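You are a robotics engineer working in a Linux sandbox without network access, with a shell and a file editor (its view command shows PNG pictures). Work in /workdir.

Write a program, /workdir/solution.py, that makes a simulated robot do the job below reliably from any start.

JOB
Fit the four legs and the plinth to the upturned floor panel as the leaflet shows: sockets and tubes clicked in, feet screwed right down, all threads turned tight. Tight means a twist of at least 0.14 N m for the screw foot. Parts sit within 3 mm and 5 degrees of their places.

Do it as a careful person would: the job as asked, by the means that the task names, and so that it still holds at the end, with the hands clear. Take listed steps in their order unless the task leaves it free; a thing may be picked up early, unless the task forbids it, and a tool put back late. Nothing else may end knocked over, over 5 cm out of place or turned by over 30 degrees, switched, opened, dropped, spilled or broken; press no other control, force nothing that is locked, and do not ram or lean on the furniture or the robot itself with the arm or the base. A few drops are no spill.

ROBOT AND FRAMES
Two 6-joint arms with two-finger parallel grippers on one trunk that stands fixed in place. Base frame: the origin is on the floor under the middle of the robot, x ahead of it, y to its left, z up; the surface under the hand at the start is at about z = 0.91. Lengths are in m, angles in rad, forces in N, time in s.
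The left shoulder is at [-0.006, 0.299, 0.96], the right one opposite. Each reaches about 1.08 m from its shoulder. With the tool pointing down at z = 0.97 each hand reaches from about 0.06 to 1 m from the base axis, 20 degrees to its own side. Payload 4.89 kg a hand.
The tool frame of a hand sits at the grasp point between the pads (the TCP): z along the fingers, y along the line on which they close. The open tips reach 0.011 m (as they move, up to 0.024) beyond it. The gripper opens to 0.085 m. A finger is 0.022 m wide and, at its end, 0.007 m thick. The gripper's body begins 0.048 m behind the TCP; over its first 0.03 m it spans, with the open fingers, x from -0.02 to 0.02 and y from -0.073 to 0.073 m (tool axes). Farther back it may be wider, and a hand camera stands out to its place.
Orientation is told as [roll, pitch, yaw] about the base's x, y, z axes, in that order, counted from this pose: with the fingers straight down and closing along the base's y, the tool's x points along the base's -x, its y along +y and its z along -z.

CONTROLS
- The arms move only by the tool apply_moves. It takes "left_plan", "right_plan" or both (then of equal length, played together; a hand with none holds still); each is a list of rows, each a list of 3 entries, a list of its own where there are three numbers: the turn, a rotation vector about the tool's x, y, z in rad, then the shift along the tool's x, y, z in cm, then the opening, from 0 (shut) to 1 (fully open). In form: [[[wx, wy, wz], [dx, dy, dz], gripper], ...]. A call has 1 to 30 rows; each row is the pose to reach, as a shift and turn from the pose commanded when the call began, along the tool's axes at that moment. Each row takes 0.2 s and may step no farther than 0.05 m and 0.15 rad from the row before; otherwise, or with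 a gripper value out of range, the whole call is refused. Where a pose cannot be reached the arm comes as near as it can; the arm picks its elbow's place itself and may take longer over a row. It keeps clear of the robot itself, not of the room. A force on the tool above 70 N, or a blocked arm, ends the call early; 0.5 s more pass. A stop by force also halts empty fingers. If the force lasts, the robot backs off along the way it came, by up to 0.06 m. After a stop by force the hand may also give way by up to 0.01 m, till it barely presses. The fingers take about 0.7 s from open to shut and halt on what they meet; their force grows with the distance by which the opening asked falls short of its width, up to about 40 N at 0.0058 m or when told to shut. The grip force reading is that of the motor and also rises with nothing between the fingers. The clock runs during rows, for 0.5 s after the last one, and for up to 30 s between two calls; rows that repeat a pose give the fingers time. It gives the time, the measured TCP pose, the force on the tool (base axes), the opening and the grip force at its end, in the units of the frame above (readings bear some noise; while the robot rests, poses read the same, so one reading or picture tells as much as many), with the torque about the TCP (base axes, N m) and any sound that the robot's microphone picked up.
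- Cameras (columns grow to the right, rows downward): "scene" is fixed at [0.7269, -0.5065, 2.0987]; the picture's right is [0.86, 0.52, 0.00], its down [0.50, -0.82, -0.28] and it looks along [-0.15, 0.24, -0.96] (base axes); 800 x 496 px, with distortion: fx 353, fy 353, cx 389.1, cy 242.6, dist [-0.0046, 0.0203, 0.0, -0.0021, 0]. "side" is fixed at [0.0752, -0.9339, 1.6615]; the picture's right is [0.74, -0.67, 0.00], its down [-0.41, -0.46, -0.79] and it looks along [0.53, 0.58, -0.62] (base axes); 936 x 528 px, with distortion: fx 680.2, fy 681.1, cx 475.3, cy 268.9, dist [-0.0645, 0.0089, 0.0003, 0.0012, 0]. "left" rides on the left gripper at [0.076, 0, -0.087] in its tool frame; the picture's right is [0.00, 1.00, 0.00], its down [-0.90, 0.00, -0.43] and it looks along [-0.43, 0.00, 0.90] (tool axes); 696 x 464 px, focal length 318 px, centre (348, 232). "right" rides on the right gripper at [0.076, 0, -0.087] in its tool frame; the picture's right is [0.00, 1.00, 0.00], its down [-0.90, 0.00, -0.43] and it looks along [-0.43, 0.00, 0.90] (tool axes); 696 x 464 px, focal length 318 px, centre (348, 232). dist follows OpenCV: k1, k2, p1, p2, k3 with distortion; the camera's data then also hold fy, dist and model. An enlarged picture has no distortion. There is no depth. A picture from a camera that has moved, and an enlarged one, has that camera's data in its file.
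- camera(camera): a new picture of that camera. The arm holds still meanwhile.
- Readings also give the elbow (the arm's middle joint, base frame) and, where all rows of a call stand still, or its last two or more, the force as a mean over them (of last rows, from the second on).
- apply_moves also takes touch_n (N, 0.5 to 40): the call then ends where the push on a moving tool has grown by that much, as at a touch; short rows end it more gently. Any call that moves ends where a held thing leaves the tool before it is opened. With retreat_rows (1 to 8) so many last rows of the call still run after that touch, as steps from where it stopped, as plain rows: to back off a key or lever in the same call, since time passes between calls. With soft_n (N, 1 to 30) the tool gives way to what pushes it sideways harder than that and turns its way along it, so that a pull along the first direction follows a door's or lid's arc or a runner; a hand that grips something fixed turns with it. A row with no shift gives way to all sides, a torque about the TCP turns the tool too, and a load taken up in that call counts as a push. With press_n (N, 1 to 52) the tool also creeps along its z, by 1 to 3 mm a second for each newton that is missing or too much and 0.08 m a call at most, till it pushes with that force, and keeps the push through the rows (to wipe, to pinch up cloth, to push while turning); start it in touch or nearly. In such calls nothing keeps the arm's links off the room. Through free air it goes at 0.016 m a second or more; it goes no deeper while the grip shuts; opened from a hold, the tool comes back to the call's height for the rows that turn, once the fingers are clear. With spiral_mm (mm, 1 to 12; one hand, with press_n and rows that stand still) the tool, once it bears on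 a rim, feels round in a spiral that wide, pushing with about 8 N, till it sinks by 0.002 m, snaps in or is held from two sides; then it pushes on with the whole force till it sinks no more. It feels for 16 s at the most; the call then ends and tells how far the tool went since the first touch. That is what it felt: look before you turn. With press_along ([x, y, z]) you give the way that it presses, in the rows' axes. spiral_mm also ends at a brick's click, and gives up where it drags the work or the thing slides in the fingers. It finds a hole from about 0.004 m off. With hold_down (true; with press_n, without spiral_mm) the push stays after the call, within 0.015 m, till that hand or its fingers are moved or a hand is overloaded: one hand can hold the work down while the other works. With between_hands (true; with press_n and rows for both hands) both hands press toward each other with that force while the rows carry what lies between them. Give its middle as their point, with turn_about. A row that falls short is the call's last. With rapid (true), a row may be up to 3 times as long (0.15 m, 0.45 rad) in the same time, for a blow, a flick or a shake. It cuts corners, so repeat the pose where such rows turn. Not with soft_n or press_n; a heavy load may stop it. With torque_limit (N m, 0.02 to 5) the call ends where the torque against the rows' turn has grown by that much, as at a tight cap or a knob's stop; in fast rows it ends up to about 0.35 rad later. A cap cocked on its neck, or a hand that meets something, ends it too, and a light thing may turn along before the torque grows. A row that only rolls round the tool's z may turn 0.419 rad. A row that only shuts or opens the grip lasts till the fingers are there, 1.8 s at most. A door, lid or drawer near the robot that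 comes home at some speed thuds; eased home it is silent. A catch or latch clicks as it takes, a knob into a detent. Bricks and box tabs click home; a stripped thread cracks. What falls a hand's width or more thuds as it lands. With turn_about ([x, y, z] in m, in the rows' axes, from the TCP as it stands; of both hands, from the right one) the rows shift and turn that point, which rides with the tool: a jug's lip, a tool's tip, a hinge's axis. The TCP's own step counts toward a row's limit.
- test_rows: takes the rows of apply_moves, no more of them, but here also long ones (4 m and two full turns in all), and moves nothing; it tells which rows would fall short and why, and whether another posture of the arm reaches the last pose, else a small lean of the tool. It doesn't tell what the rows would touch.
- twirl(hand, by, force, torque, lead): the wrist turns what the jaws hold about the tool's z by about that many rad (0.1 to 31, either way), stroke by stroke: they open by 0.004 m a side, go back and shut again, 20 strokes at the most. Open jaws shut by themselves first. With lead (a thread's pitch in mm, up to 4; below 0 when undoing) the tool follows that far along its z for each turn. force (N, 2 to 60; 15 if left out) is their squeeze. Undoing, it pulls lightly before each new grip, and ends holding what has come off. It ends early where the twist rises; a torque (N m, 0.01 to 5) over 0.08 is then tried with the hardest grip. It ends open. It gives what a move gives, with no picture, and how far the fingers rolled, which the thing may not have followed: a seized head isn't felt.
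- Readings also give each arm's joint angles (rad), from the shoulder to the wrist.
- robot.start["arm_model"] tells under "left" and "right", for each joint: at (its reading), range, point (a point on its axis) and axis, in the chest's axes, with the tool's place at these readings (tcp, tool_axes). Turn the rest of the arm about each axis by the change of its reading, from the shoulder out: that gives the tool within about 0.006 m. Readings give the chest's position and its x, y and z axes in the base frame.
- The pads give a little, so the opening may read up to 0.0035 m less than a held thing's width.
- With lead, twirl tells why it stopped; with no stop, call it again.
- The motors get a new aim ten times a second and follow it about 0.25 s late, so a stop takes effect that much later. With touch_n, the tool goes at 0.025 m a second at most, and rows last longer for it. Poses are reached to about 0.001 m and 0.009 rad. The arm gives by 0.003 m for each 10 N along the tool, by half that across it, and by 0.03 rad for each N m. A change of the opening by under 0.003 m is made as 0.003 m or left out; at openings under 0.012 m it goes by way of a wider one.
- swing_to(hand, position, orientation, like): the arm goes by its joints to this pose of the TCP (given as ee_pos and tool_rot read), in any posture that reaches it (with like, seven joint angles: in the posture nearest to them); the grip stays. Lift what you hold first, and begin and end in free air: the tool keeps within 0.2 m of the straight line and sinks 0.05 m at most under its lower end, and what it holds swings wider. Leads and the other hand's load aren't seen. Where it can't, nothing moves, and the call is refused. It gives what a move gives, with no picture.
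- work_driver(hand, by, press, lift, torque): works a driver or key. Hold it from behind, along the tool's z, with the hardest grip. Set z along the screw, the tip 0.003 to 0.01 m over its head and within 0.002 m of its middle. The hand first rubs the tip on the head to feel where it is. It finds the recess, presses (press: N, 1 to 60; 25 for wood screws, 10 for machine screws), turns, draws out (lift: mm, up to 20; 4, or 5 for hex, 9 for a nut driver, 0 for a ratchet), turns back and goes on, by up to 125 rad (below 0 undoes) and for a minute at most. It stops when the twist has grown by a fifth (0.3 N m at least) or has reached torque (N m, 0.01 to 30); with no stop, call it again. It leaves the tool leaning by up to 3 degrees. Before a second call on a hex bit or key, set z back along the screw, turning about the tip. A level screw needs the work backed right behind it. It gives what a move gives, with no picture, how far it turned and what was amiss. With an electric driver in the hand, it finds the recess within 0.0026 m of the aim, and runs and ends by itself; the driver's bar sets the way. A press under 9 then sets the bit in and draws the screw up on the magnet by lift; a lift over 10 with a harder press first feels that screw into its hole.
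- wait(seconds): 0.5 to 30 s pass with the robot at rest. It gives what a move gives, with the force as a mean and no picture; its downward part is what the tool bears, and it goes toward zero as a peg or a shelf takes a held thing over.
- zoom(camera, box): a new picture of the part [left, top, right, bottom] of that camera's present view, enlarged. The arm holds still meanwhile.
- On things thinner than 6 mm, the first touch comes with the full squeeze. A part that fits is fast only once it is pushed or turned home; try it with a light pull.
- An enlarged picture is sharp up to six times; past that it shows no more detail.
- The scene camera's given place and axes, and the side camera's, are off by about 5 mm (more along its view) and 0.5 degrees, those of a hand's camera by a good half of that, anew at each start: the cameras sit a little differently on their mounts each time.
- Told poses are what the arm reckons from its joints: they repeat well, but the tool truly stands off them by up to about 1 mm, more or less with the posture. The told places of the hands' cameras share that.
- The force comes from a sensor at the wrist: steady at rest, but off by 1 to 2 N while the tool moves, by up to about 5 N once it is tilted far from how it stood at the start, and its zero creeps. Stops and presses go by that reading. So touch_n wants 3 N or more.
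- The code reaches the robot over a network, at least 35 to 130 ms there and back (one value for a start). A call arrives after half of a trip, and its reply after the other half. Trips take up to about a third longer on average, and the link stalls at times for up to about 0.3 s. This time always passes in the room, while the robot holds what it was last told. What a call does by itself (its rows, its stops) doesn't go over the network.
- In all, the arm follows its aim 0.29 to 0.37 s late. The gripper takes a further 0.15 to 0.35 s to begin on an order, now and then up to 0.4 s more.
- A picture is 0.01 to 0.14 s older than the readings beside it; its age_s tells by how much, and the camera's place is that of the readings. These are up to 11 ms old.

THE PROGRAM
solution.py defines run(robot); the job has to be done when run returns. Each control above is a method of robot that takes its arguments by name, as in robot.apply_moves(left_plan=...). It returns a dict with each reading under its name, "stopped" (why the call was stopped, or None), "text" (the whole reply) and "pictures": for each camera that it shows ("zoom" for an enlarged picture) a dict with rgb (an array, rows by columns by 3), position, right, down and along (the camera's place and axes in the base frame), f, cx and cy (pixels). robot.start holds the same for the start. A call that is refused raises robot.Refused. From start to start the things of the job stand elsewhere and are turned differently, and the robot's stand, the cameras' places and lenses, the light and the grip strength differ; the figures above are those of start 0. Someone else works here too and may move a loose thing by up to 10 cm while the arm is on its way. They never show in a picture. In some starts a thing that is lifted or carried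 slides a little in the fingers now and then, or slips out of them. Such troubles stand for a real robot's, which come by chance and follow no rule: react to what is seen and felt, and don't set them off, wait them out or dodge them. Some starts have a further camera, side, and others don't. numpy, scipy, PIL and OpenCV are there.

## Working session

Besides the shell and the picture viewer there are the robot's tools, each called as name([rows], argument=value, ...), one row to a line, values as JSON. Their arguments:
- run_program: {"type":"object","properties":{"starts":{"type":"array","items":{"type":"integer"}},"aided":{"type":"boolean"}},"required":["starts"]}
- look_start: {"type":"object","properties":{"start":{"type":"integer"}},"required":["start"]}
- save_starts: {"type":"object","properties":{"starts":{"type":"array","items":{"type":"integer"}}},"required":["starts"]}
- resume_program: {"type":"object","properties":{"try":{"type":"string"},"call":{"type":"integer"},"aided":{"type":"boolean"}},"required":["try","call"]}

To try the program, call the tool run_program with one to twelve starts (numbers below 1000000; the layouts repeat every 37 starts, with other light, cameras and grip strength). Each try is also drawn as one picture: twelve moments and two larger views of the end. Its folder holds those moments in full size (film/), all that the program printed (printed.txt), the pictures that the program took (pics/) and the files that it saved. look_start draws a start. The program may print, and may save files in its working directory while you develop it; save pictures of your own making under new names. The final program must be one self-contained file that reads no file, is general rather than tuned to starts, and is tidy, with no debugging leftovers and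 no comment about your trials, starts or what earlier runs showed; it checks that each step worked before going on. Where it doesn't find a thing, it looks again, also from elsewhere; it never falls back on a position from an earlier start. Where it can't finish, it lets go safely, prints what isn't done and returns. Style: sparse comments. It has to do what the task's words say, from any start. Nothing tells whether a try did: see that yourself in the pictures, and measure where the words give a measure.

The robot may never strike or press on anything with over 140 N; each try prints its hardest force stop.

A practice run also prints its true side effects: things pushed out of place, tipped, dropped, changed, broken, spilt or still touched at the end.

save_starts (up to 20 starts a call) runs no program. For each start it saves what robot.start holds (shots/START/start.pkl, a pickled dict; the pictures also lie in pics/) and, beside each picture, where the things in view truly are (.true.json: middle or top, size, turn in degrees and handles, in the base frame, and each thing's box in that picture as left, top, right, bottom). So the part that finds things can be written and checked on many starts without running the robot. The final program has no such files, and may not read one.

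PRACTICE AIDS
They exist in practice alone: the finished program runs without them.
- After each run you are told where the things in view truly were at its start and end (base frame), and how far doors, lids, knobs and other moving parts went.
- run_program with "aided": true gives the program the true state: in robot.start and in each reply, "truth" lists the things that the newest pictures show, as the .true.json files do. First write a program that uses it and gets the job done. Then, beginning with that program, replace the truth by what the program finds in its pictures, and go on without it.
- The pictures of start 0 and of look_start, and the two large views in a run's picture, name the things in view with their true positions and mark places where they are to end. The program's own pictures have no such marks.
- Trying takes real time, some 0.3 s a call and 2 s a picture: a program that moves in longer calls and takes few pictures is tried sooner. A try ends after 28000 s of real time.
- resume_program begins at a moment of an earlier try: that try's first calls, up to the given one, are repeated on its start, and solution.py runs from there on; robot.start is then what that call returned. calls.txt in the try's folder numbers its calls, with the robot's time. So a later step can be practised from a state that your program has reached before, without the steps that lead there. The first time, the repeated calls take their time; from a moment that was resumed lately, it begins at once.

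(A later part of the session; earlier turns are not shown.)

```bash
cd /workdir && cat src/a_geometry.py src/b_arms.py
```

```text
"""Fits sockets, tubes, plinth and feet to the upturned floor panel, in the leaflet's order."""
import contextlib
import itertools
from collections import namedtuple
from functools import cached_property

import cv2
import numpy as np
from scipy.spatial.transform import Rotation

EX, EY, EZ = np.eye(3)
rad = np.radians
norm = np.linalg.norm


class Mishap(Exception):
    """A step that did not work and may be tried again."""


class Impasse(Exception):
    """Something that trying again will not mend."""


# numpy raises ValueError where a search is left without candidates.
TROUBLES = (Mishap, ValueError)


# ---------------------------------------------------------------- geometry

def unit(v):
    return v / np.maximum(norm(v, axis=-1, keepdims=True), 1e-12)


def pose(p=(0, 0, 0), R=np.eye(3)):
    p = np.asarray(p, float)
    T = np.zeros(np.broadcast_shapes(p.shape[:-1], R.shape[:-2]) + (4, 4))
    T[..., :3, :3], T[..., :3, 3], T[..., 3, 3] = R, p, 1
    return T


def turn(axis, angle=1.0):
    v = np.asarray(angle, float)[..., None] * axis
    return pose(R=Rotation.from_rotvec(v.reshape(-1, 3)).as_matrix().reshape(v.shape + (3,)))


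def along(axis, distance):
    return pose(np.asarray(distance, float)[..., None] * axis)


def inv(T):
    return np.linalg.inv(T)


def place(T, points):
    return points @ np.swapaxes(T[..., :3, :3], -1, -2) + T[..., None, :3, 3]


def rotvec(T):
    return Rotation.from_matrix(T[..., :3, :3]).as_rotvec()


def axes(z, x):
    y = unit(np.cross(z, x))
    return np.stack(np.broadcast_arrays(np.cross(y, unit(z)), y, unit(z)), -1)


def heading(angle):
    return np.stack([np.cos(angle), np.sin(angle), np.zeros_like(angle)], -1)


def leaning(tilt, azimuth):
    return np.sin(tilt)[..., None] * heading(azimuth) + np.cos(tilt)[..., None] * EZ


def at_height(T, z):
    return along(EZ, z - T[..., 2, 3]) @ T


def grid(*ranges):
    return np.stack(np.meshgrid(*ranges, indexing='ij'), -1).reshape(-1, len(ranges)).astype(float)


def span(half, step):
    n = round(half / step)
    return np.arange(-n, n + 1) * step


class Solid:
    """A box (three half sizes) or an upright cylinder (radius, half height)."""

    def __init__(self, centre, half):
        self.centre, self.half = np.array(centre, float), np.array(half, float)
        if len(half) == 3:
            self.corners = self.centre + grid([-1, 1], [-1, 1], [-1, 1]) * self.half
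        else:
            rim = heading(np.arange(32) * np.pi / 16) * half[0] * 1.003
            self.corners = self.centre + np.r_[rim - half[1] * EZ, rim + half[1] * EZ]

    def distance(self, points):
        x, y, z = (np.abs(points[..., i] - self.centre[i]) for i in range(3))
        sides = [q - h for q, h in zip((x, y, z) if len(self.half) == 3 else (np.sqrt(x * x + y * y), z), self.half)]
        return np.sqrt(sum(np.maximum(q, 0) ** 2 for q in sides)) + np.minimum(np.maximum.reduce(sides), 0)


class Shape:
    """Solids to keep clear of, convex pieces to be seen, and the tone that they are told by."""

    def __init__(self, name, solids, tone='dark', pieces=None, mouths=(), facing=0):
        self.name, self.solids, self.tone, self.facing = name, solids, tone, facing
        self.mouths = [Shape('mouth', [Solid((0, 0, z), (r, 0))], 'hole', facing=1 if z else -1) for r, z in mouths]
        self.pieces = pieces or [s.corners for s in solids]
        self.corners = np.concatenate(self.pieces)
        self.middle = (self.corners.min(0) + self.corners.max(0)) / 2
        self.height = self.corners[:, 2].max()

    def distance(self, points):
        return np.min([s.distance(points) for s in self.solids], 0)

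    @cached_property
    def balls(self):
        balls = []
        for s in self.solids:
            r = min(s.half.min(), 0.008)
            sizes = s.half[[0, 0, 1]] if len(s.half) == 2 else s.half
            points = s.centre + grid(*[np.linspace(r - h, h - r, 1 + int(min(h, 0.1) / 0.008)) for h in sizes])
            points = np.unique(points[s.distance(points) < -0.6 * r].round(5), axis=0)
            balls.append(np.c_[points, np.full(len(points), r)])
        return np.concatenate(balls)


class Body:
    def __init__(self, shape, T):
        self.shape, self.T = shape, T
        self.score = 0

    @property
    def middle(self):
        return place(self.T, self.shape.middle[None])[0]

    def distance(self, points):
        return self.shape.distance(place(inv(self.T), points))


def turned(name, *sections, mouths=()):
    return Shape(name, [Solid((0, 0, (a + b) / 2), (r, (b - a) / 2)) for r, a, b in sections], mouths=mouths)


def clip_pieces(side):
    arc = heading(rad(np.linspace(-130, 130, 14)))
    ring = [np.array([d * r + z * EZ for d in arc[i:i + 2] for r in (0.0172, 0.021) for z in (-0.008, 0.008)])
            for i in range(13)]
    mount = [Solid((0.036, 0, 0), (0.016, 0.006, 0.006)), Solid((0.0525, 0, 0), (0.0015, 0.020, 0.014))]
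    return [piece + side * CLIP_Y * EY + CLIP_Z * EZ for piece in ring + [s.corners for s in mount]]


# Parts have their origin at the end that goes in first. The panel's origin is the middle of its
# top, x towards FRONT. The plinth's lies under the point between its clips, x towards its board.
TABLE_Z, TRAY_Z, PANEL_Z = 0.910, 0.919, 0.937
HOLES = np.array([(x, y, 0) for x in (0.0448, -0.1055) for y in (0.130, -0.130)])
CLIP_Y, CLIP_Z, BOARD_X, BOARD_TOP = 0.130, 0.0705, 0.062, 0.145
SOCKET = turned('socket', (0.0071, 0, 0.012), (0.028, 0.012, 0.017), (0.02075, 0.017, 0.043), mouths=[(0.0161, 0.043)])
TUBE = turned('tube', (0.0155, 0, 0.114), mouths=[(0.012, 0), (0.012, 0.114)])
FOOT = turned('foot', (0.01165, 0, 0.020), (0.01575, 0.020, 0.037), (0.024, 0.037, 0.051))
LEG = turned('leg', (0.028, 0.0015, 0.0065), (0.02075, 0.0065, 0.0325), (0.0155, 0.0325, 0.12))
PARTS = (SOCKET, TUBE, FOOT)
SEAT = {SOCKET: -0.0105, TUBE: 0.006, FOOT: 0.0995}
THREAD, PITCH = 0.0093, 0.003
PANEL = Shape('panel', [Solid((0, 0, -0.009), (0.150, 0.182, 0.009))], 'grey')
BORE = Shape('hole', [Solid((0, 0, 0), (0.0075, 0))], 'hole')
BORES = Shape('holes', [Solid(h, (0.0075, 0)) for h in HOLES], 'hole')
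BOARD = Shape('board', [Solid((BOARD_X, 0, BOARD_TOP / 2), (0.008, 0.2, BOARD_TOP / 2))], 'board')
CLIP = {side: Shape('clip', [Solid((0, side * CLIP_Y, CLIP_Z), (0.0205, 0.008)),
                             Solid((0.036, side * CLIP_Y, CLIP_Z), (0.018, 0.006, 0.006))], pieces=clip_pieces(side))
        for side in (1, -1)}
PLINTH = (BOARD, CLIP[1], CLIP[-1])
TRAY = Shape('tray', [Solid((0, 0, -0.0045), (0.1675, 0.4, 0.0045))]
             + [Solid((x, y, 0.009), (0.025, 0.08, 0.009)) for x in (0.123, -0.098) for y in (0.305, -0.305)]
             + [Solid((0.012, y, 0.011), (0.011, 0.011)) for y in (0.26, 0.35, -0.26, -0.35)], 'wood')
STAND = Shape('stand', [Solid((BOARD_X, 0, -0.005), (0.04, 0.2, 0.005)),
                        Solid((BOARD_X, 0, 0.01), (0.035, 0.08, 0.012))], 'wood')
LEAFLET = Shape('leaflet', [Solid((0.01, 0, 0.145), (0.02, 0.22, 0.155))], 'grey')
SHELF = Body(Shape('shelf', [Solid((0, 0, 0), (0.2, 0.6, 0.05))], 'wood'), pose((0, 0, 0.80)))
UNSEEN = Body(Shape('unseen', [Solid((0, 0, 0), (0.5, 1, 0.08))]), pose((0.85, 0, 0.99)))


def upright(T):
    """The plinth's pose when it is swung upright about its clips."""
    return pose((T @ along(EZ, CLIP_Z))[:3, 3] - CLIP_Z * EZ, axes(EZ, np.cross(T[:3, 1], EZ)))


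# ---------------------------------------------------------------- arms

SHOULDER = np.array([0.06, -0.42, 0.96])
UPPER_ARM, FOREARM, WRIST_SIDE, WRIST_OUT, WRIST_TO_TCP = 0.425, 0.392, 0.134, 0.1, 0.242
JOINT_LOW = np.array([-1.4, -1.0, 0.14, -1.0, 0.25, -3.02])
JOINT_HIGH = np.array([1.6, 1.9, 2.75, 4.6, 2.85, 3.02])
FULL_GAP = 0.085
PADDING = np.array([1, 1, 1, 1.25])


def tip_reach(gap):
    return np.interp(gap, [0.02, 0.041, 0.049, 0.061, 0.072, 0.085], [0.0245, 0.023, 0.022, 0.019, 0.016, 0.011])


def finger_balls(gap, side):
    tip, inner = tip_reach(gap), gap / 2
    pad = [(inner + 0.002, tip - d, 0.002) for d in (0.002, 0.010, 0.019, 0.028, 0.036)]
    back = [(inner + 0.005, tip - 0.002, 0.002)] + [(inner + 0.0115, tip - d, 0.002) for d in (0.008, 0.020, 0.032)]
    links = np.linspace((inner + 0.022, tip - 0.050, 0.010), (inner / 2 + 0.041, -0.072, 0.011), 3)
    return np.array([(x, side * y, z, r) for y, z, r in pad + back for x in (-0.009, 0, 0.009)]
                    + [(x, side * y, z, r) for y, z, r in links for x in (-0.009, 0.009)])


def hand_balls(gap):
    palm = [(x, y, -0.061, 0.013) for x in (-0.009, 0.009) for y in (-0.03, -0.01, 0.01, 0.03)]
    palm += [(x, side * (gap / 2 + y), z, 0.006) for x in (-0.013, 0, 0.013) for side in (1, -1)
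             for y, z in ((0.004, -0.034), (0, -0.044))]
    body = [(0, 0, -0.112, 0.041)] + [(0, 0, -z, 0.046) for z in (0.145, 0.18, 0.21, 0.245, 0.27)]
    camera = [(0.082, y, -0.096, 0.028) for y in (-0.008, 0.008)] + [(0.055, 0, -0.12, 0.022)]
    box = [(-0.046, y, z, 0.011) for y in (-0.009, 0.009) for z in (-0.087, -0.112)]
    return np.r_[finger_balls(gap, 1), finger_balls(gap, -1), palm + body + camera + box]


class Arm:
    def __init__(self, name, reading):
        self.name, self.side = name, 1 if name == 'left' else -1
        self.mirror = np.array([1, -self.side, 1])
        self.shoulder = SHOULDER * self.mirror
        self.opening, self.load, self.width, self.lens = FULL_GAP, [], 0, np.zeros(6)
        self.read(reading)

    def read(self, reading):
        R = Rotation.from_euler('xyz', reading[self.name + '_tool_rot']).as_matrix() * [-1, 1, -1]
        self.T = pose(reading[self.name + '_ee_pos'], R)
        self.gap = reading[self.name + '_finger_gap']
        self.force = np.array(reading[self.name + '_wrist_force'])
        self.torque = np.array(reading[self.name + '_wrist_torque'])

    def solve(self, T, slack=0.0):
        """The joint angles for tool poses, and whether these are within reach."""
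        x, z, p = (T[..., :3, i] * self.mirror for i in (0, 2, 3))
        wrist = p - WRIST_TO_TCP * z - SHOULDER
        far = np.maximum(np.hypot(wrist[..., 0], wrist[..., 1]), WRIST_SIDE)
        pan = np.arctan2(wrist[..., 1], wrist[..., 0]) - np.arcsin(WRIST_SIDE / far)
        ahead = heading(pan)
        pitch = np.arctan2(-(z * ahead).sum(-1), -z[..., 2])
        out = np.cos(pitch)[..., None] * ahead - np.sin(pitch)[..., None] * EZ
        wrist = wrist - WRIST_OUT * out
        u, v = (wrist * ahead).sum(-1), wrist[..., 2]
        elbow = np.arccos(np.clip((u * u + v * v - UPPER_ARM ** 2 - FOREARM ** 2) / (2 * UPPER_ARM * FOREARM), -1, 1))
        lift = np.arctan2(u, v) - np.arctan2(FOREARM * np.sin(elbow), UPPER_ARM + FOREARM * np.cos(elbow))
        swing = np.arccos(np.clip((z * np.cross(EZ, ahead)).sum(-1), -1, 1))
        roll = np.arctan2(-(np.cross(z, out) * x).sum(-1), -(out * x).sum(-1))
        q = np.stack([pan, lift, elbow, lift + elbow - pitch, swing, roll], -1)
        return q, ((q > JOINT_LOW - slack) & (q < JOINT_HIGH + slack)).all(-1)

    def forward(self, q):
        """The tool poses for joint angles, and balls that fill the arm's links."""
        pan, lift, elbow, bend, swing, roll = np.moveaxis(q, -1, 0)
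        across, pitch = heading(pan + np.pi / 2), lift + elbow - bend
        joint = SHOULDER + UPPER_ARM * leaning(lift, pan)
        end = joint + FOREARM * leaning(lift + elbow, pan)
        out = leaning(pitch + np.pi / 2, pan)
        wrist = end + WRIST_SIDE * across + WRIST_OUT * out
        z = np.cos(swing)[..., None] * across - np.sin(swing)[..., None] * leaning(pitch, pan)
        x = -np.cos(roll)[..., None] * out - np.sin(roll)[..., None] * np.cross(z, out)
        links = [(SHOULDER + 0.138 * across, joint + 0.138 * across, 0.068, 6), (joint, joint, 0.075, 1),
                 (joint, end, 0.07, 9), (end - 0.015 * across, end + 0.09 * across, 0.05, 4),
                 (wrist - 0.125 * out, wrist - 0.04 * out, 0.05, 3)]
        balls = [np.concatenate([(a + t * (b - a)) * self.mirror, np.full(pan.shape + (1,), r)], -1)
                 for a, b, r, n in links for t in np.linspace(0, 1, n)]
        return pose((wrist + WRIST_TO_TCP * z) * self.mirror, axes(z * self.mirror, x * self.mirror)), np.stack(balls, -2)

    def balls(self, T, gap, load=()):
        carried = [np.c_[place(b.T, b.shape.balls[:, :3]), b.shape.balls[:, 3]] for b in load]
        local = np.concatenate([hand_balls(gap)] + carried)
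        hand = np.concatenate([place(T, local[:, :3]), np.broadcast_to(local[:, 3:], T.shape[:-2] + (len(local), 1))], -1)
        return hand, self.forward(self.solve(T)[0])[1]

    def bulk(self, T=None):
        return np.concatenate(self.balls(self.T if T is None else T, self.gap, self.load))

    def clearance(self, T, gap, bodies, bulk=None, load=(), slack=0.0):
        """The least distance to the bodies, the table and the other arm's bulk; -1 out of reach."""
        shape, T = T.shape[:-2], T.reshape(-1, 4, 4)
        result = np.full(len(T), -1.0)
        within = np.flatnonzero(self.solve(T, slack)[1])
        for part in np.array_split(within, 1 + len(within) // 400) if len(within) else ():
            hand, links = self.balls(T[part], gap, load)
            balls = np.concatenate([hand, links], 1)
            low, high = (balls[..., :3] - balls[..., 3:]).min(0) - 0.03, (balls[..., :3] + balls[..., 3:]).max(0) + 0.03
            least = np.where(balls[..., 0] > 0.3, balls[..., 2] - TABLE_Z - balls[..., 3], 1).min(1)
            least = np.minimum(least, ball_gap(hand[:, hand[0, :, 3] > 0.02], links[:, :15]))
            for body in bodies:
                corners = place(body.T, body.shape.corners)
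                near = balls[:, ((high > corners.min(0)) & (low < corners.max(0))).all(1)]
                if near.size:
                    least = np.minimum(least, (body.distance(near[..., :3]) - near[..., 3]).min(1))
            if bulk is not None:
                near = ((high[:, None] + 0.04 > bulk[:, :3] - bulk[:, 3:])
                        & (low[:, None] - 0.04 < bulk[:, :3] + bulk[:, 3:])).all(2)
                if near.any():
                    apart = ball_gap(balls[:, near.any(1)] * PADDING, bulk[None, near.any(0)] * PADDING)
                    least = np.minimum(least, apart - 0.005)
            result[part] = np.minimum(least, 0.03)
        return result.reshape(shape)

    def trace(self, waypoints):
        """Rows for a way that is straight in the joints between the waypoints."""
        q = self.solve(np.array(waypoints))[0]
        fine = np.concatenate([np.linspace(a, b, 60) for a, b in zip(q, q[1:])])
        T = self.forward(fine)[0]
        steps = inv(T[:-1]) @ T[1:]
        rows = np.r_[0, np.cumsum(np.maximum(norm(steps[:, :3, 3], axis=1) / 0.046, norm(rotvec(steps), axis=1) / 0.135))]
        marks = np.linspace(0, rows[-1], 2 * max(1, int(np.ceil(rows[-1]))) + 1)
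        return self.forward(np.stack([np.interp(marks, rows, joint) for joint in fine.T], -1))[0]

    def raised(self, T, height):
        """The pose that much higher, drawn towards the shoulder as far as the reach asks."""
        inward = unit((self.shoulder - T[:3, 3]) * [1, 1, 0])
        options = along(inward, np.arange(0, 0.3, 0.015)) @ along(EZ, height) @ T
        return options[self.solve(options)[1].argmax()]

    def is_at(self, T):
        miss = inv(T) @ self.T
        return norm(miss[:3, 3]) < 0.008 and norm(rotvec(miss)) < 0.04

    @property
    def holds(self):
        return abs(self.gap - self.width) < 0.004

    @property
    def rest(self):
        return pose((0.36, 0.56 * self.side, 1.26), axes(-EZ, -EX))


def ball_gap(a, b):
    pa, pb = a[..., :3], b[..., :3]
    square = (pa * pa).sum(-1)[..., None] + (pb * pb).sum(-1)[..., None, :] - 2 * pa @ np.swapaxes(pb, -1, -2)
    return (np.sqrt(np.maximum(square, 0)) - a[..., 3:] - b[..., None, :, 3]).min((-1, -2))


def blend(a, b, count):
    change, t = inv(a) @ b, np.linspace(0, 1, count + 1)[1:]
    return a @ along(change[:3, 3], t) @ turn(rotvec(change), t)


def line(a, b, step=0.04, angle=0.13):
    change = inv(a) @ b
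    return blend(a, b, int(np.ceil(max(norm(change[:3, 3]) / step, norm(rotvec(change)) / angle, 1))))
```

```bash
cd /workdir && cat src/d_cell.py src/e_survey.py
```

```text
# ---------------------------------------------------------------- moving and looking

class Cell:
    """The robot and what is known of its surroundings."""

    def __init__(self, robot):
        self.robot = robot
        self.arms = [Arm(name, robot.start) for name in ('left', 'right')]
        self.fixed_cameras = [name for name in ('scene', 'side') if name in robot.start['pictures']]
        self.furniture = {SHELF.shape: SHELF}
        self.panel = self.plinth = None
        self.loose, self.disturbed, self.vacant, self.tried = [], [], [], []
        self.fitted = {shape: set() for shape in PARTS}
        self.secured = set()
        self.plinth_fitted = self.shifted = False
        self.sounds = ''

    def other(self, arm):
        return self.arms[arm is self.arms[0]]

    def seat(self, shape, hole):
        return self.panel @ pose(HOLES[hole] + SEAT[shape] * EZ)

    def legs(self, skip=()):
        return [Body(shape, self.seat(shape, hole)) for shape in PARTS for hole in self.fitted[shape]
                if (shape, hole) not in skip]

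    def plinth_seat(self):
        return self.panel @ along(EX, HOLES[0, 0])

    def plinth_bodies(self):
        T = self.plinth_seat() if self.plinth_fitted else self.plinth
        return [] if T is None else [Body(shape, T) for shape in PLINTH]

    def bodies(self, skip=()):
        if self.panel is None:
            return [SHELF, UNSEEN]
        known = [*self.furniture.values(), Body(PANEL, self.panel), *self.legs(skip), *self.loose, *self.plinth_bodies()]
        return [b for b in known if b not in skip and b.shape not in skip]

    def play(self, plans, **options):
        """Runs tool poses for one or both arms; tells why they were stopped, if they were."""
        done, count = 0, len(next(iter(plans.values())))
        while done < count:
            changes = {arm: inv(arm.T) @ np.asarray(poses[done:done + 30]) for arm, poses in plans.items()}
            angles = np.max([norm(rotvec(c), axis=1) for c in changes.values()], 0)
            rows = max(1, np.argmax(np.r_[angles > 2.7, True]))
            arguments = {arm.name + '_plan': [[rotvec(T).tolist(), (100 * T[:3, 3]).tolist(), min(arm.opening / FULL_GAP, 1)]
                                              for T in c[:rows]] for arm, c in changes.items()}
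            try:
                reply = self.robot.apply_moves(**arguments, **options)
            except self.robot.Refused as refusal:
                raise Mishap(f'a move was refused: {refusal}')
            self.note(reply)
            if reply['stopped']:
                return reply['stopped']
            done += rows
        return None

    def note(self, reply):
        for arm in self.arms:
            arm.read(reply)
        self.sounds += ' '.join(text for text in reply['text'].splitlines() if 'heard' in text)

    def move(self, arm, T, step=0.04, **options):
        return self.play({arm: line(arm.T, T, step)}, **options)

    def reach(self, goals, force):
        """Moves hands straight to their goals, ready to stop at a touch; tells whether they got there."""
        for _ in range(2):
            count = max(len(line(arm.T, T, 0.01)) for arm, T in goals.items())
            self.play({arm: blend(arm.T, T, count) for arm, T in goals.items()}, touch_n=force)
            if all(norm((T - arm.T)[:3, 3]) < 0.004 for arm, T in goals.items()):
                return True
            log('short', *[1e3 * (T - arm.T)[:3, 3] for arm, T in goals.items()], *[arm.force for arm in goals], *[arm.torque for arm in goals])
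        return False

    def grip(self, opening, *arms):
        for arm in arms:
            arm.opening = float(opening)
        self.play({arm: [arm.T] for arm in arms})

    def route(self, arm, goal, skip=()):
        bodies, bulk = self.bodies(skip), self.other(arm).bulk()
        gap = arm.gap if arm.load else max(arm.gap, arm.opening)

        def room(T):
            return arm.clearance(T, gap, bodies, bulk, arm.load, 0.13)

        ends = np.array([arm.T, goal])
        margins = np.minimum(room(ends) - 0.002, 0.02)
        if margins.min() < -0.5:
            return None
        heights = (0, 0.05, 0.11, 0.18, 0.26)
        ways = [[arm.T] + [arm.raised(T, h) for T, h in zip(ends, pair) if h] + [goal]
                for pair in sorted(itertools.product(heights, heights), key=sum)]
        ways += [[arm.T, arm.raised(arm.T, h), pose((x, y * arm.side, 1.28), arm.rest[:3, :3]), arm.raised(goal, h), goal]
                 for h in (0.06, 0.15) for x, y in ((0.5, 0.3), (0.5, 0.05), (0.36, 0.56))]
        ways = [way for way in ways if arm.solve(np.array(way[1:]))[1].all()]
        for wanted in (0.02, 0.008, 0.004):
            for way in ways:
                T = arm.trace(way)
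                away = norm(T[:, None, :3, 3] - ends[:, :3, 3], axis=2)
                if (room(T[1:]) >= np.minimum((margins + 0.15 * away).min(1), wanted)[1:]).all():
                    return T[2::2]
        return None

    def travel(self, arm, goal, skip=()):
        for _ in range(4):
            rows = self.route(arm, goal, skip)
            if rows is None and self.clear_away(self.other(arm)):
                rows = self.route(arm, goal, skip)
            stopped = rows is not None and self.play({arm: rows})
            if stopped:
                raise Mishap(f'the {arm.name} hand was stopped on its way: {stopped}')
            if arm.is_at(goal):
                return
            if not self.make_way(arm):
                break
        raise Mishap(f'no free way for the {arm.name} hand')

    def make_way(self, arm):
        """Moves a hemmed-in hand a little in the direction that frees it most."""
        shifts = unit(grid([0, -1, 1], [0, -1, 1], [0, 1]))
        T = pose(shifts * np.array([0.015, 0.03, 0.06])[:, None, None]) @ arm.T
        room = arm.clearance(T, arm.gap, self.bodies(), self.other(arm).bulk(), arm.load, 0.13)
        best = np.where(room.min(0) > room[0, 0] - 0.002, room.sum(0), -9).argmax()
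        log('make way', shifts[best], 1e3 * room[:, best], 1e3 * room[0, 0])
        return best > 0 and not self.move(arm, T[-1, best], 0.02)

    def clear_away(self, arm):
        if arm.load or norm(arm.T[:3, 3] - arm.rest[:3, 3]) < 0.02:
            return False
        for _ in range(3):
            rows = self.route(arm, arm.rest)
            if rows is not None and not self.play({arm: rows}) and norm(arm.T[:3, 3] - arm.rest[:3, 3]) < 0.02:
                return True
            if not self.make_way(arm):
                break
        return False

    def picture(self, arm):
        return Picture(self.robot.camera(camera=arm.name)['pictures'][arm.name], arm, self.other(arm))

    def overview(self):
        return [Picture(self.robot.camera(camera=name)['pictures'][name]) for name in self.fixed_cameras]

    def look(self, arm, target, offset, across=None, pitch=0.2):
        """A picture of the target from about that offset, its long side best along across."""
        inward = unit((arm.shoulder - target) * [1, 1, 0])
        g = grid(np.arange(0, 0.36, 0.03), [0, 0.04, 0.09, -0.04], np.arange(24) * np.pi / 12)
        eyes = target + offset + g[:, :1] * inward + g[:, 1:2] * EZ
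        cameras = pose(eyes, axes(target - eyes, heading(g[:, 2]))) @ turn(EX, -pitch)
        tools = cameras @ inv(CAMERA)
        q, within = arm.solve(tools)
        cost = 12 * (g[:, 0] + np.abs(g[:, 1])) + 0.25 * np.abs(q - arm.solve(arm.T)[0]).max(1) + 2 * (1 + tools[:, 2, 2])
        if across is not None:
            cost += 2 * (1 - np.abs(cameras[:, :3, 0] @ across))
        order = [i for i in np.argsort(cost) if within[i]]
        other = self.other(arm)
        room = arm.clearance(tools[order], max(arm.gap, arm.opening), self.bodies(),
                             other.bulk(None if other.load else other.rest), arm.load)
        if not (room > 0.02).any():
            return None
        self.travel(arm, tools[order[np.argmax(room > 0.02)]])
        return self.picture(arm)

    def views(self, arm, target, offsets, **options):
        pictures = [self.look(arm, target, np.array(offset), **options) for offset in offsets]
        return [p for p in pictures if p]

    def watch(self, arm, points, side_on, hiding):
        """Two pictures from different sides of points that lie at the other hand."""
        target, other = points.mean(0), self.other(arm)
        g = grid(np.arange(24) * np.pi / 12, rad([42, 58]), [0.19, 0.26])
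        eyes = target + g[:, 2:] * leaning(g[:, 1], g[:, 0])
        rays = (points + np.linspace(0.03, 0.9, 22)[:, None, None, None] * (eyes[:, None] - points)).reshape(-1, 3)
        hand = other.balls(other.T, other.gap)[0]
        hand = hand[hand[:, 3] > 0.005]
        blocked = (norm(rays[:, None] - hand[:, :3], axis=2) < hand[:, 3] + 0.004).any(1)
        for body in hiding:
            blocked |= body.distance(rays) < 0.002
        hidden = blocked.reshape(22, len(eyes), -1).any(0).mean(1)
        i, roll = (grid(range(len(eyes)), np.arange(18) * np.pi / 9)).T
        i = i.astype(int)
        tools = pose(eyes[i], axes(target - eyes[i], heading(roll))) @ turn(EX, -0.2) @ inv(CAMERA)
        q, within = arm.solve(tools)
        cost = 5 * hidden[i] + 8 * g[i, 2] + 1 + tools[:, 2, 2] + np.where(within, 0, np.inf)
        room = arm.clearance(tools[within], max(arm.gap, arm.opening), self.bodies(), other.bulk())
        cost[within] += np.where(room > 0.018, 0, np.inf)
        bearing, pictures = heading(g[i, 0]), []
        liking = 2 * (1 - np.abs(bearing @ side_on))
        for _ in range(6):
            total = cost + liking + 0.3 * np.abs(q - arm.solve(arm.T)[0]).max(1)
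            best = total.argmin()
            if total[best] == np.inf or len(pictures) == 2:
                break
            cost[i == i[best]] = np.inf
            if self.route(arm, tools[best]) is not None:
                self.travel(arm, tools[best])
                pictures.append(self.picture(arm))
                liking = 3 * (bearing @ bearing[best]) ** 2
        self.clear_away(arm)
        return pictures

    def locate_panel(self):
        """Finds the panel and calibrates the hand cameras on it."""
        for arm in self.arms:
            self.clear_away(arm)
        middle = pose((0.68, 0, PANEL_Z))
        overview = self.overview()
        for attempt in range(3):
            pictures = overview[:1]
            if attempt:
                pictures = self.views(self.arms[attempt % 2], middle[:3, 3], [(-0.2, 0, 0.45)], across=EY)
            panel, score = find_panel(pictures, middle, 0.3, np.pi / 2)
            if score < 0.4:
                continue
            pictures = []
            for arm in self.arms:
                self.clear_away(self.other(arm))
                for azimuth, back, height in ((0, 0.2, 0.24), (0, 0.06, 0.30), (1.4, 0.08, 0.26), (-1.4, 0.08, 0.26)):
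                    ahead = heading(azimuth * arm.side)
                    pictures += self.views(arm, panel[:3, 3] - 0.03 * EX, [height * EZ - back * ahead],
                                           across=np.cross(EZ, ahead), pitch=0.1)
            panel, _ = find_panel(pictures, panel, 0.03, 0.1)
            panel = max((panel, panel @ turn(EZ, np.pi)), key=lambda T: blue_bar(pictures, T))
            panel, agreement = calibrate(pictures, panel)
            if agreement > 0.5:
                self.panel = panel
                self.furniture[LEAFLET] = Body(LEAFLET, find_leaflet(overview, panel))
                return
        raise Mishap('the panel was not found')


# ---------------------------------------------------------------- keeping track of things

FINE_REACHES = (0.008, 0.005, 0.003, 0.002, 0.0015)
SEARCH_SPOTS = np.array([(0, 0.36), (0, -0.36), (0, 0), (0.3, 0.36), (0.3, -0.36), (0.3, 0),
                         (0, -0.7), (0, 0.7), (0.3, -0.7), (0.3, 0.7), (0.05, -1.0), (0.05, 1.0)])


class Surveyor(Cell):
    """Finds the things of the job and follows them when they move."""

    def arm_for(self, point):
        return self.arms[int(point[1] < 0)]

    def scenery(self, *skip):
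        """All known bodies as they hide things in a picture, with what the hands hold."""
        held = [Body(b.shape, arm.T @ b.T) for arm in self.arms for b in arm.load if b not in skip]
        return self.bodies(skip + (SHELF,)) + held

    def ground_views(self, centre):
        arm = self.arm_for(centre)
        self.clear_away(self.other(arm))
        offsets = [(-0.17, 0, 0.33), (0, 0.15 * arm.side, 0.33), (0.12, 0, 0.33), (0, -0.17 * arm.side, 0.33)]
        return self.views(arm, centre * [1, 1, 0] + PANEL_Z * EZ, offsets, across=EX)

    def plinth_views(self, arm, centre, facing=pose()):
        self.clear_away(self.other(arm))
        side = np.sign(facing[:3, 1] @ (arm.shoulder - centre))
        return self.views(arm, centre, [(-0.28, 0.1 * side, 0.28), (-0.05, 0.22 * side, 0.3)] @ facing[:3, :3].T)

    def take_stock(self):
        self.locate_panel()
        self.furniture[TRAY], self.shifted = UNSEEN, True
        self.survey()

    def survey(self):
        """Finds the tray, the plinth and the loose parts round the panel."""
        middle, sides, plinth_views = self.panel[:3, 3], [], []
        for arm in self.arms:
            sides.append(self.ground_views(middle + 0.35 * arm.side * EY))
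            plinth_views += [] if self.plinth_fitted else self.plinth_views(arm, middle + [0.27, 0.04, 0.05])
        self.furniture[TRAY] = Body(TRAY, find_tray(sides[0] + sides[1], self.panel))
        if not self.plinth_fitted and self.spot_plinth(plinth_views, middle + 0.3 * EX, 0.22):
            self.furniture.setdefault(STAND, Body(STAND, self.plinth))
        for arm, pictures in zip(self.arms, sides):
            self.list_parts(pictures, middle + 0.38 * arm.side * EY)
        self.shifted = False

    def spot_plinth(self, pictures, centre, reach):
        others, agreement = self.scenery(*PLINTH), 0
        if self.plinth is not None:
            plinth, agreement = fit_plinth(pictures, upright(self.plinth), others)
        if agreement < 0.4:
            on_panel = Body(PANEL, self.panel).distance(np.array([(*centre[:2], PANEL_Z)]))[0] < 0.001
            plinth, agreement = find_plinth(pictures, centre, (PANEL_Z,) if on_panel else (TRAY_Z, TABLE_Z), reach, others)
        log('plinth', agreement, plinth[:3, 3], np.degrees(rotvec(plinth)), plinth=plinth)
        if agreement > 0.35:
            self.plinth = plinth
        return agreement > 0.35

    def list_parts(self, pictures, centre, half=(0.28, 0.21)):
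        self.loose = [b for b in self.loose if (np.abs(b.middle - centre)[:2] > half).any()]
        for score, part in find_parts(pictures, centre, half, self.scenery()) if len(pictures) > 1 else ():
            if score > (1.2 if any(norm(part.middle - spot) < 0.03 for spot in self.vacant) else 0.7):
                part.score = score
                self.loose.append(part)
        ranked = sorted(self.loose, key=lambda b: -b.score)
        self.loose = [b for shape in PARTS for b in [b for b in ranked if b.shape is shape][:self.lacking(shape)]]
        log('listed', centre, found=[(b.shape.name, round(b.score, 2)) for b in self.loose])

    def lacking(self, shape):
        return len(HOLES) - len(self.fitted[shape]) - sum(b.shape is shape for arm in self.arms for b in arm.load)

    def look_over(self, centre, half=(0.2, 0.2)):
        self.list_parts(self.ground_views(centre), centre, half)

    def update_stock(self, shape):
        """Looks again where something went amiss, and all over the table if no such part is known."""
        if self.disturbed:
            self.refind_panel()
        if self.shifted:
            self.survey()
        while self.disturbed:
            self.look_over(self.disturbed.pop())
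        for spot in np.r_[SEARCH_SPOTS, SEARCH_SPOTS - 0.1]:
            if any(b.shape is shape for b in self.loose):
                break
            self.look_over(self.panel[:3, 3] + [*spot, 0], (0.28, 0.21))
        if not any(b.shape is shape for b in self.loose):
            raise Impasse(f'no {shape.name} was found')

    def doubt(self, part, why):
        self.disturbed.append(part.middle)
        return Mishap(f'a {part.shape.name} {why}')

    def inspect(self, arm, part):
        """Measures a loose part from nearby."""
        pictures = self.views(arm, part.middle, [(-0.1, 0, 0.18), (0, -0.11 * arm.side, 0.18)])
        others = self.scenery(part)
        seen, agreement = fit_part(pictures, part, others)
        if part.shape is TUBE:
            ringed, clear = by_rings(pictures, seen, others)
            if clear > 0.03:
                seen, agreement = fit_part(pictures, ringed, others, (0.003, 0.002, 0.002))
        else:
            seen, agreement = refit_part(pictures, seen, [part.shape], others)
        log('inspect', part.shape.name, agreement, 1e3 * (seen.middle - part.middle), body=seen)
        if agreement < 0.5:
            self.vacant.append(part.middle)
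            raise self.doubt(part, 'is no longer where it was')
        part.T = seen.T
        return pictures

    def follow_panel(self, pictures, *guesses):
        reaches = (0.014, 0.01) * bool(guesses) + (0.008, 0.005, 0.003, 0.002)
        others, spread = self.scenery(PANEL, TRAY), (0.006, 0.006, 0, 0, 0, 0.02)
        panel, agreement = best_fit(fit(pictures, [PANEL, BORES], T, spread, others, reaches) for T in (self.panel, *guesses))
        log('panel', agreement, 1e3 * (panel - self.panel)[:2, 3])
        if agreement > 0.45:
            self.panel = panel
        return agreement > 0.45

    def follow_leg(self, pictures, hole):
        """Shifts the panel to where the top of that leg is seen; gives how much too high this is, or None."""
        self.follow_panel(pictures)
        stack = [shape for shape in PARTS if hole in self.fitted[shape]]
        shape, T = (stack[-1], self.seat(stack[-1], hole)) if stack else (BORE, self.panel @ pose(HOLES[hole]))
        others = self.scenery(PANEL, TRAY, *[(s, hole) for s in stack])
        spread = (0.005, 0.005, 0.003 if shape is FOOT else 0.0007, 0, 0, 0)
        seen, agreement = best_fit(fit(pictures, [shape], along(EZ, height) @ T, spread, others, FINE_REACHES)
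                                   for height in ((0, THREAD / 2, THREAD) if shape is FOOT else (0,)))
        log('target', agreement, 1e3 * (seen - T)[:3, 3])
        if agreement < 0.35:
            return None
        self.panel = pose((seen - T)[:3, 3] * [1, 1, 0]) @ self.panel
        return (seen - T)[2, 3]

    def check_leg(self, hole):
        """Looks at a leg from two sides; gives the arm nearest to it and how much too high its top is."""
        for _ in range(2):
            top = self.seat(FOOT if hole in self.fitted[TUBE] else TUBE, hole)[:3, 3]
            arm = self.arm_for(top)
            self.clear_away(self.other(arm))
            pictures = self.views(arm, top + 0.02 * EZ, [(-0.16, 0, 0.16), (-0.02, 0.16 * arm.side, 0.16)])
            height = self.follow_leg(pictures, hole)
            if height is not None:
                return arm, height
            self.refind_panel()
        raise Mishap('a leg is not as it should be')

    def refind_panel(self):
        middle = self.panel[:3, 3]
        arm = next((a for a in (self.arm_for(middle), *self.arms) if not a.load), self.arms[0])
        self.clear_away(self.other(arm))
        pictures = self.views(arm, middle, [(-0.15, 0, 0.42), (0, 0.12 * arm.side, 0.40)], across=EY)
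        before = self.panel
        if not self.follow_panel(pictures, find_panel(pictures, before, 0.12, 0.6)[0]):
            raise Mishap('the panel is not where it was')
        self.shifted |= norm(self.panel[:2, 3] - before[:2, 3]) > 0.01
```

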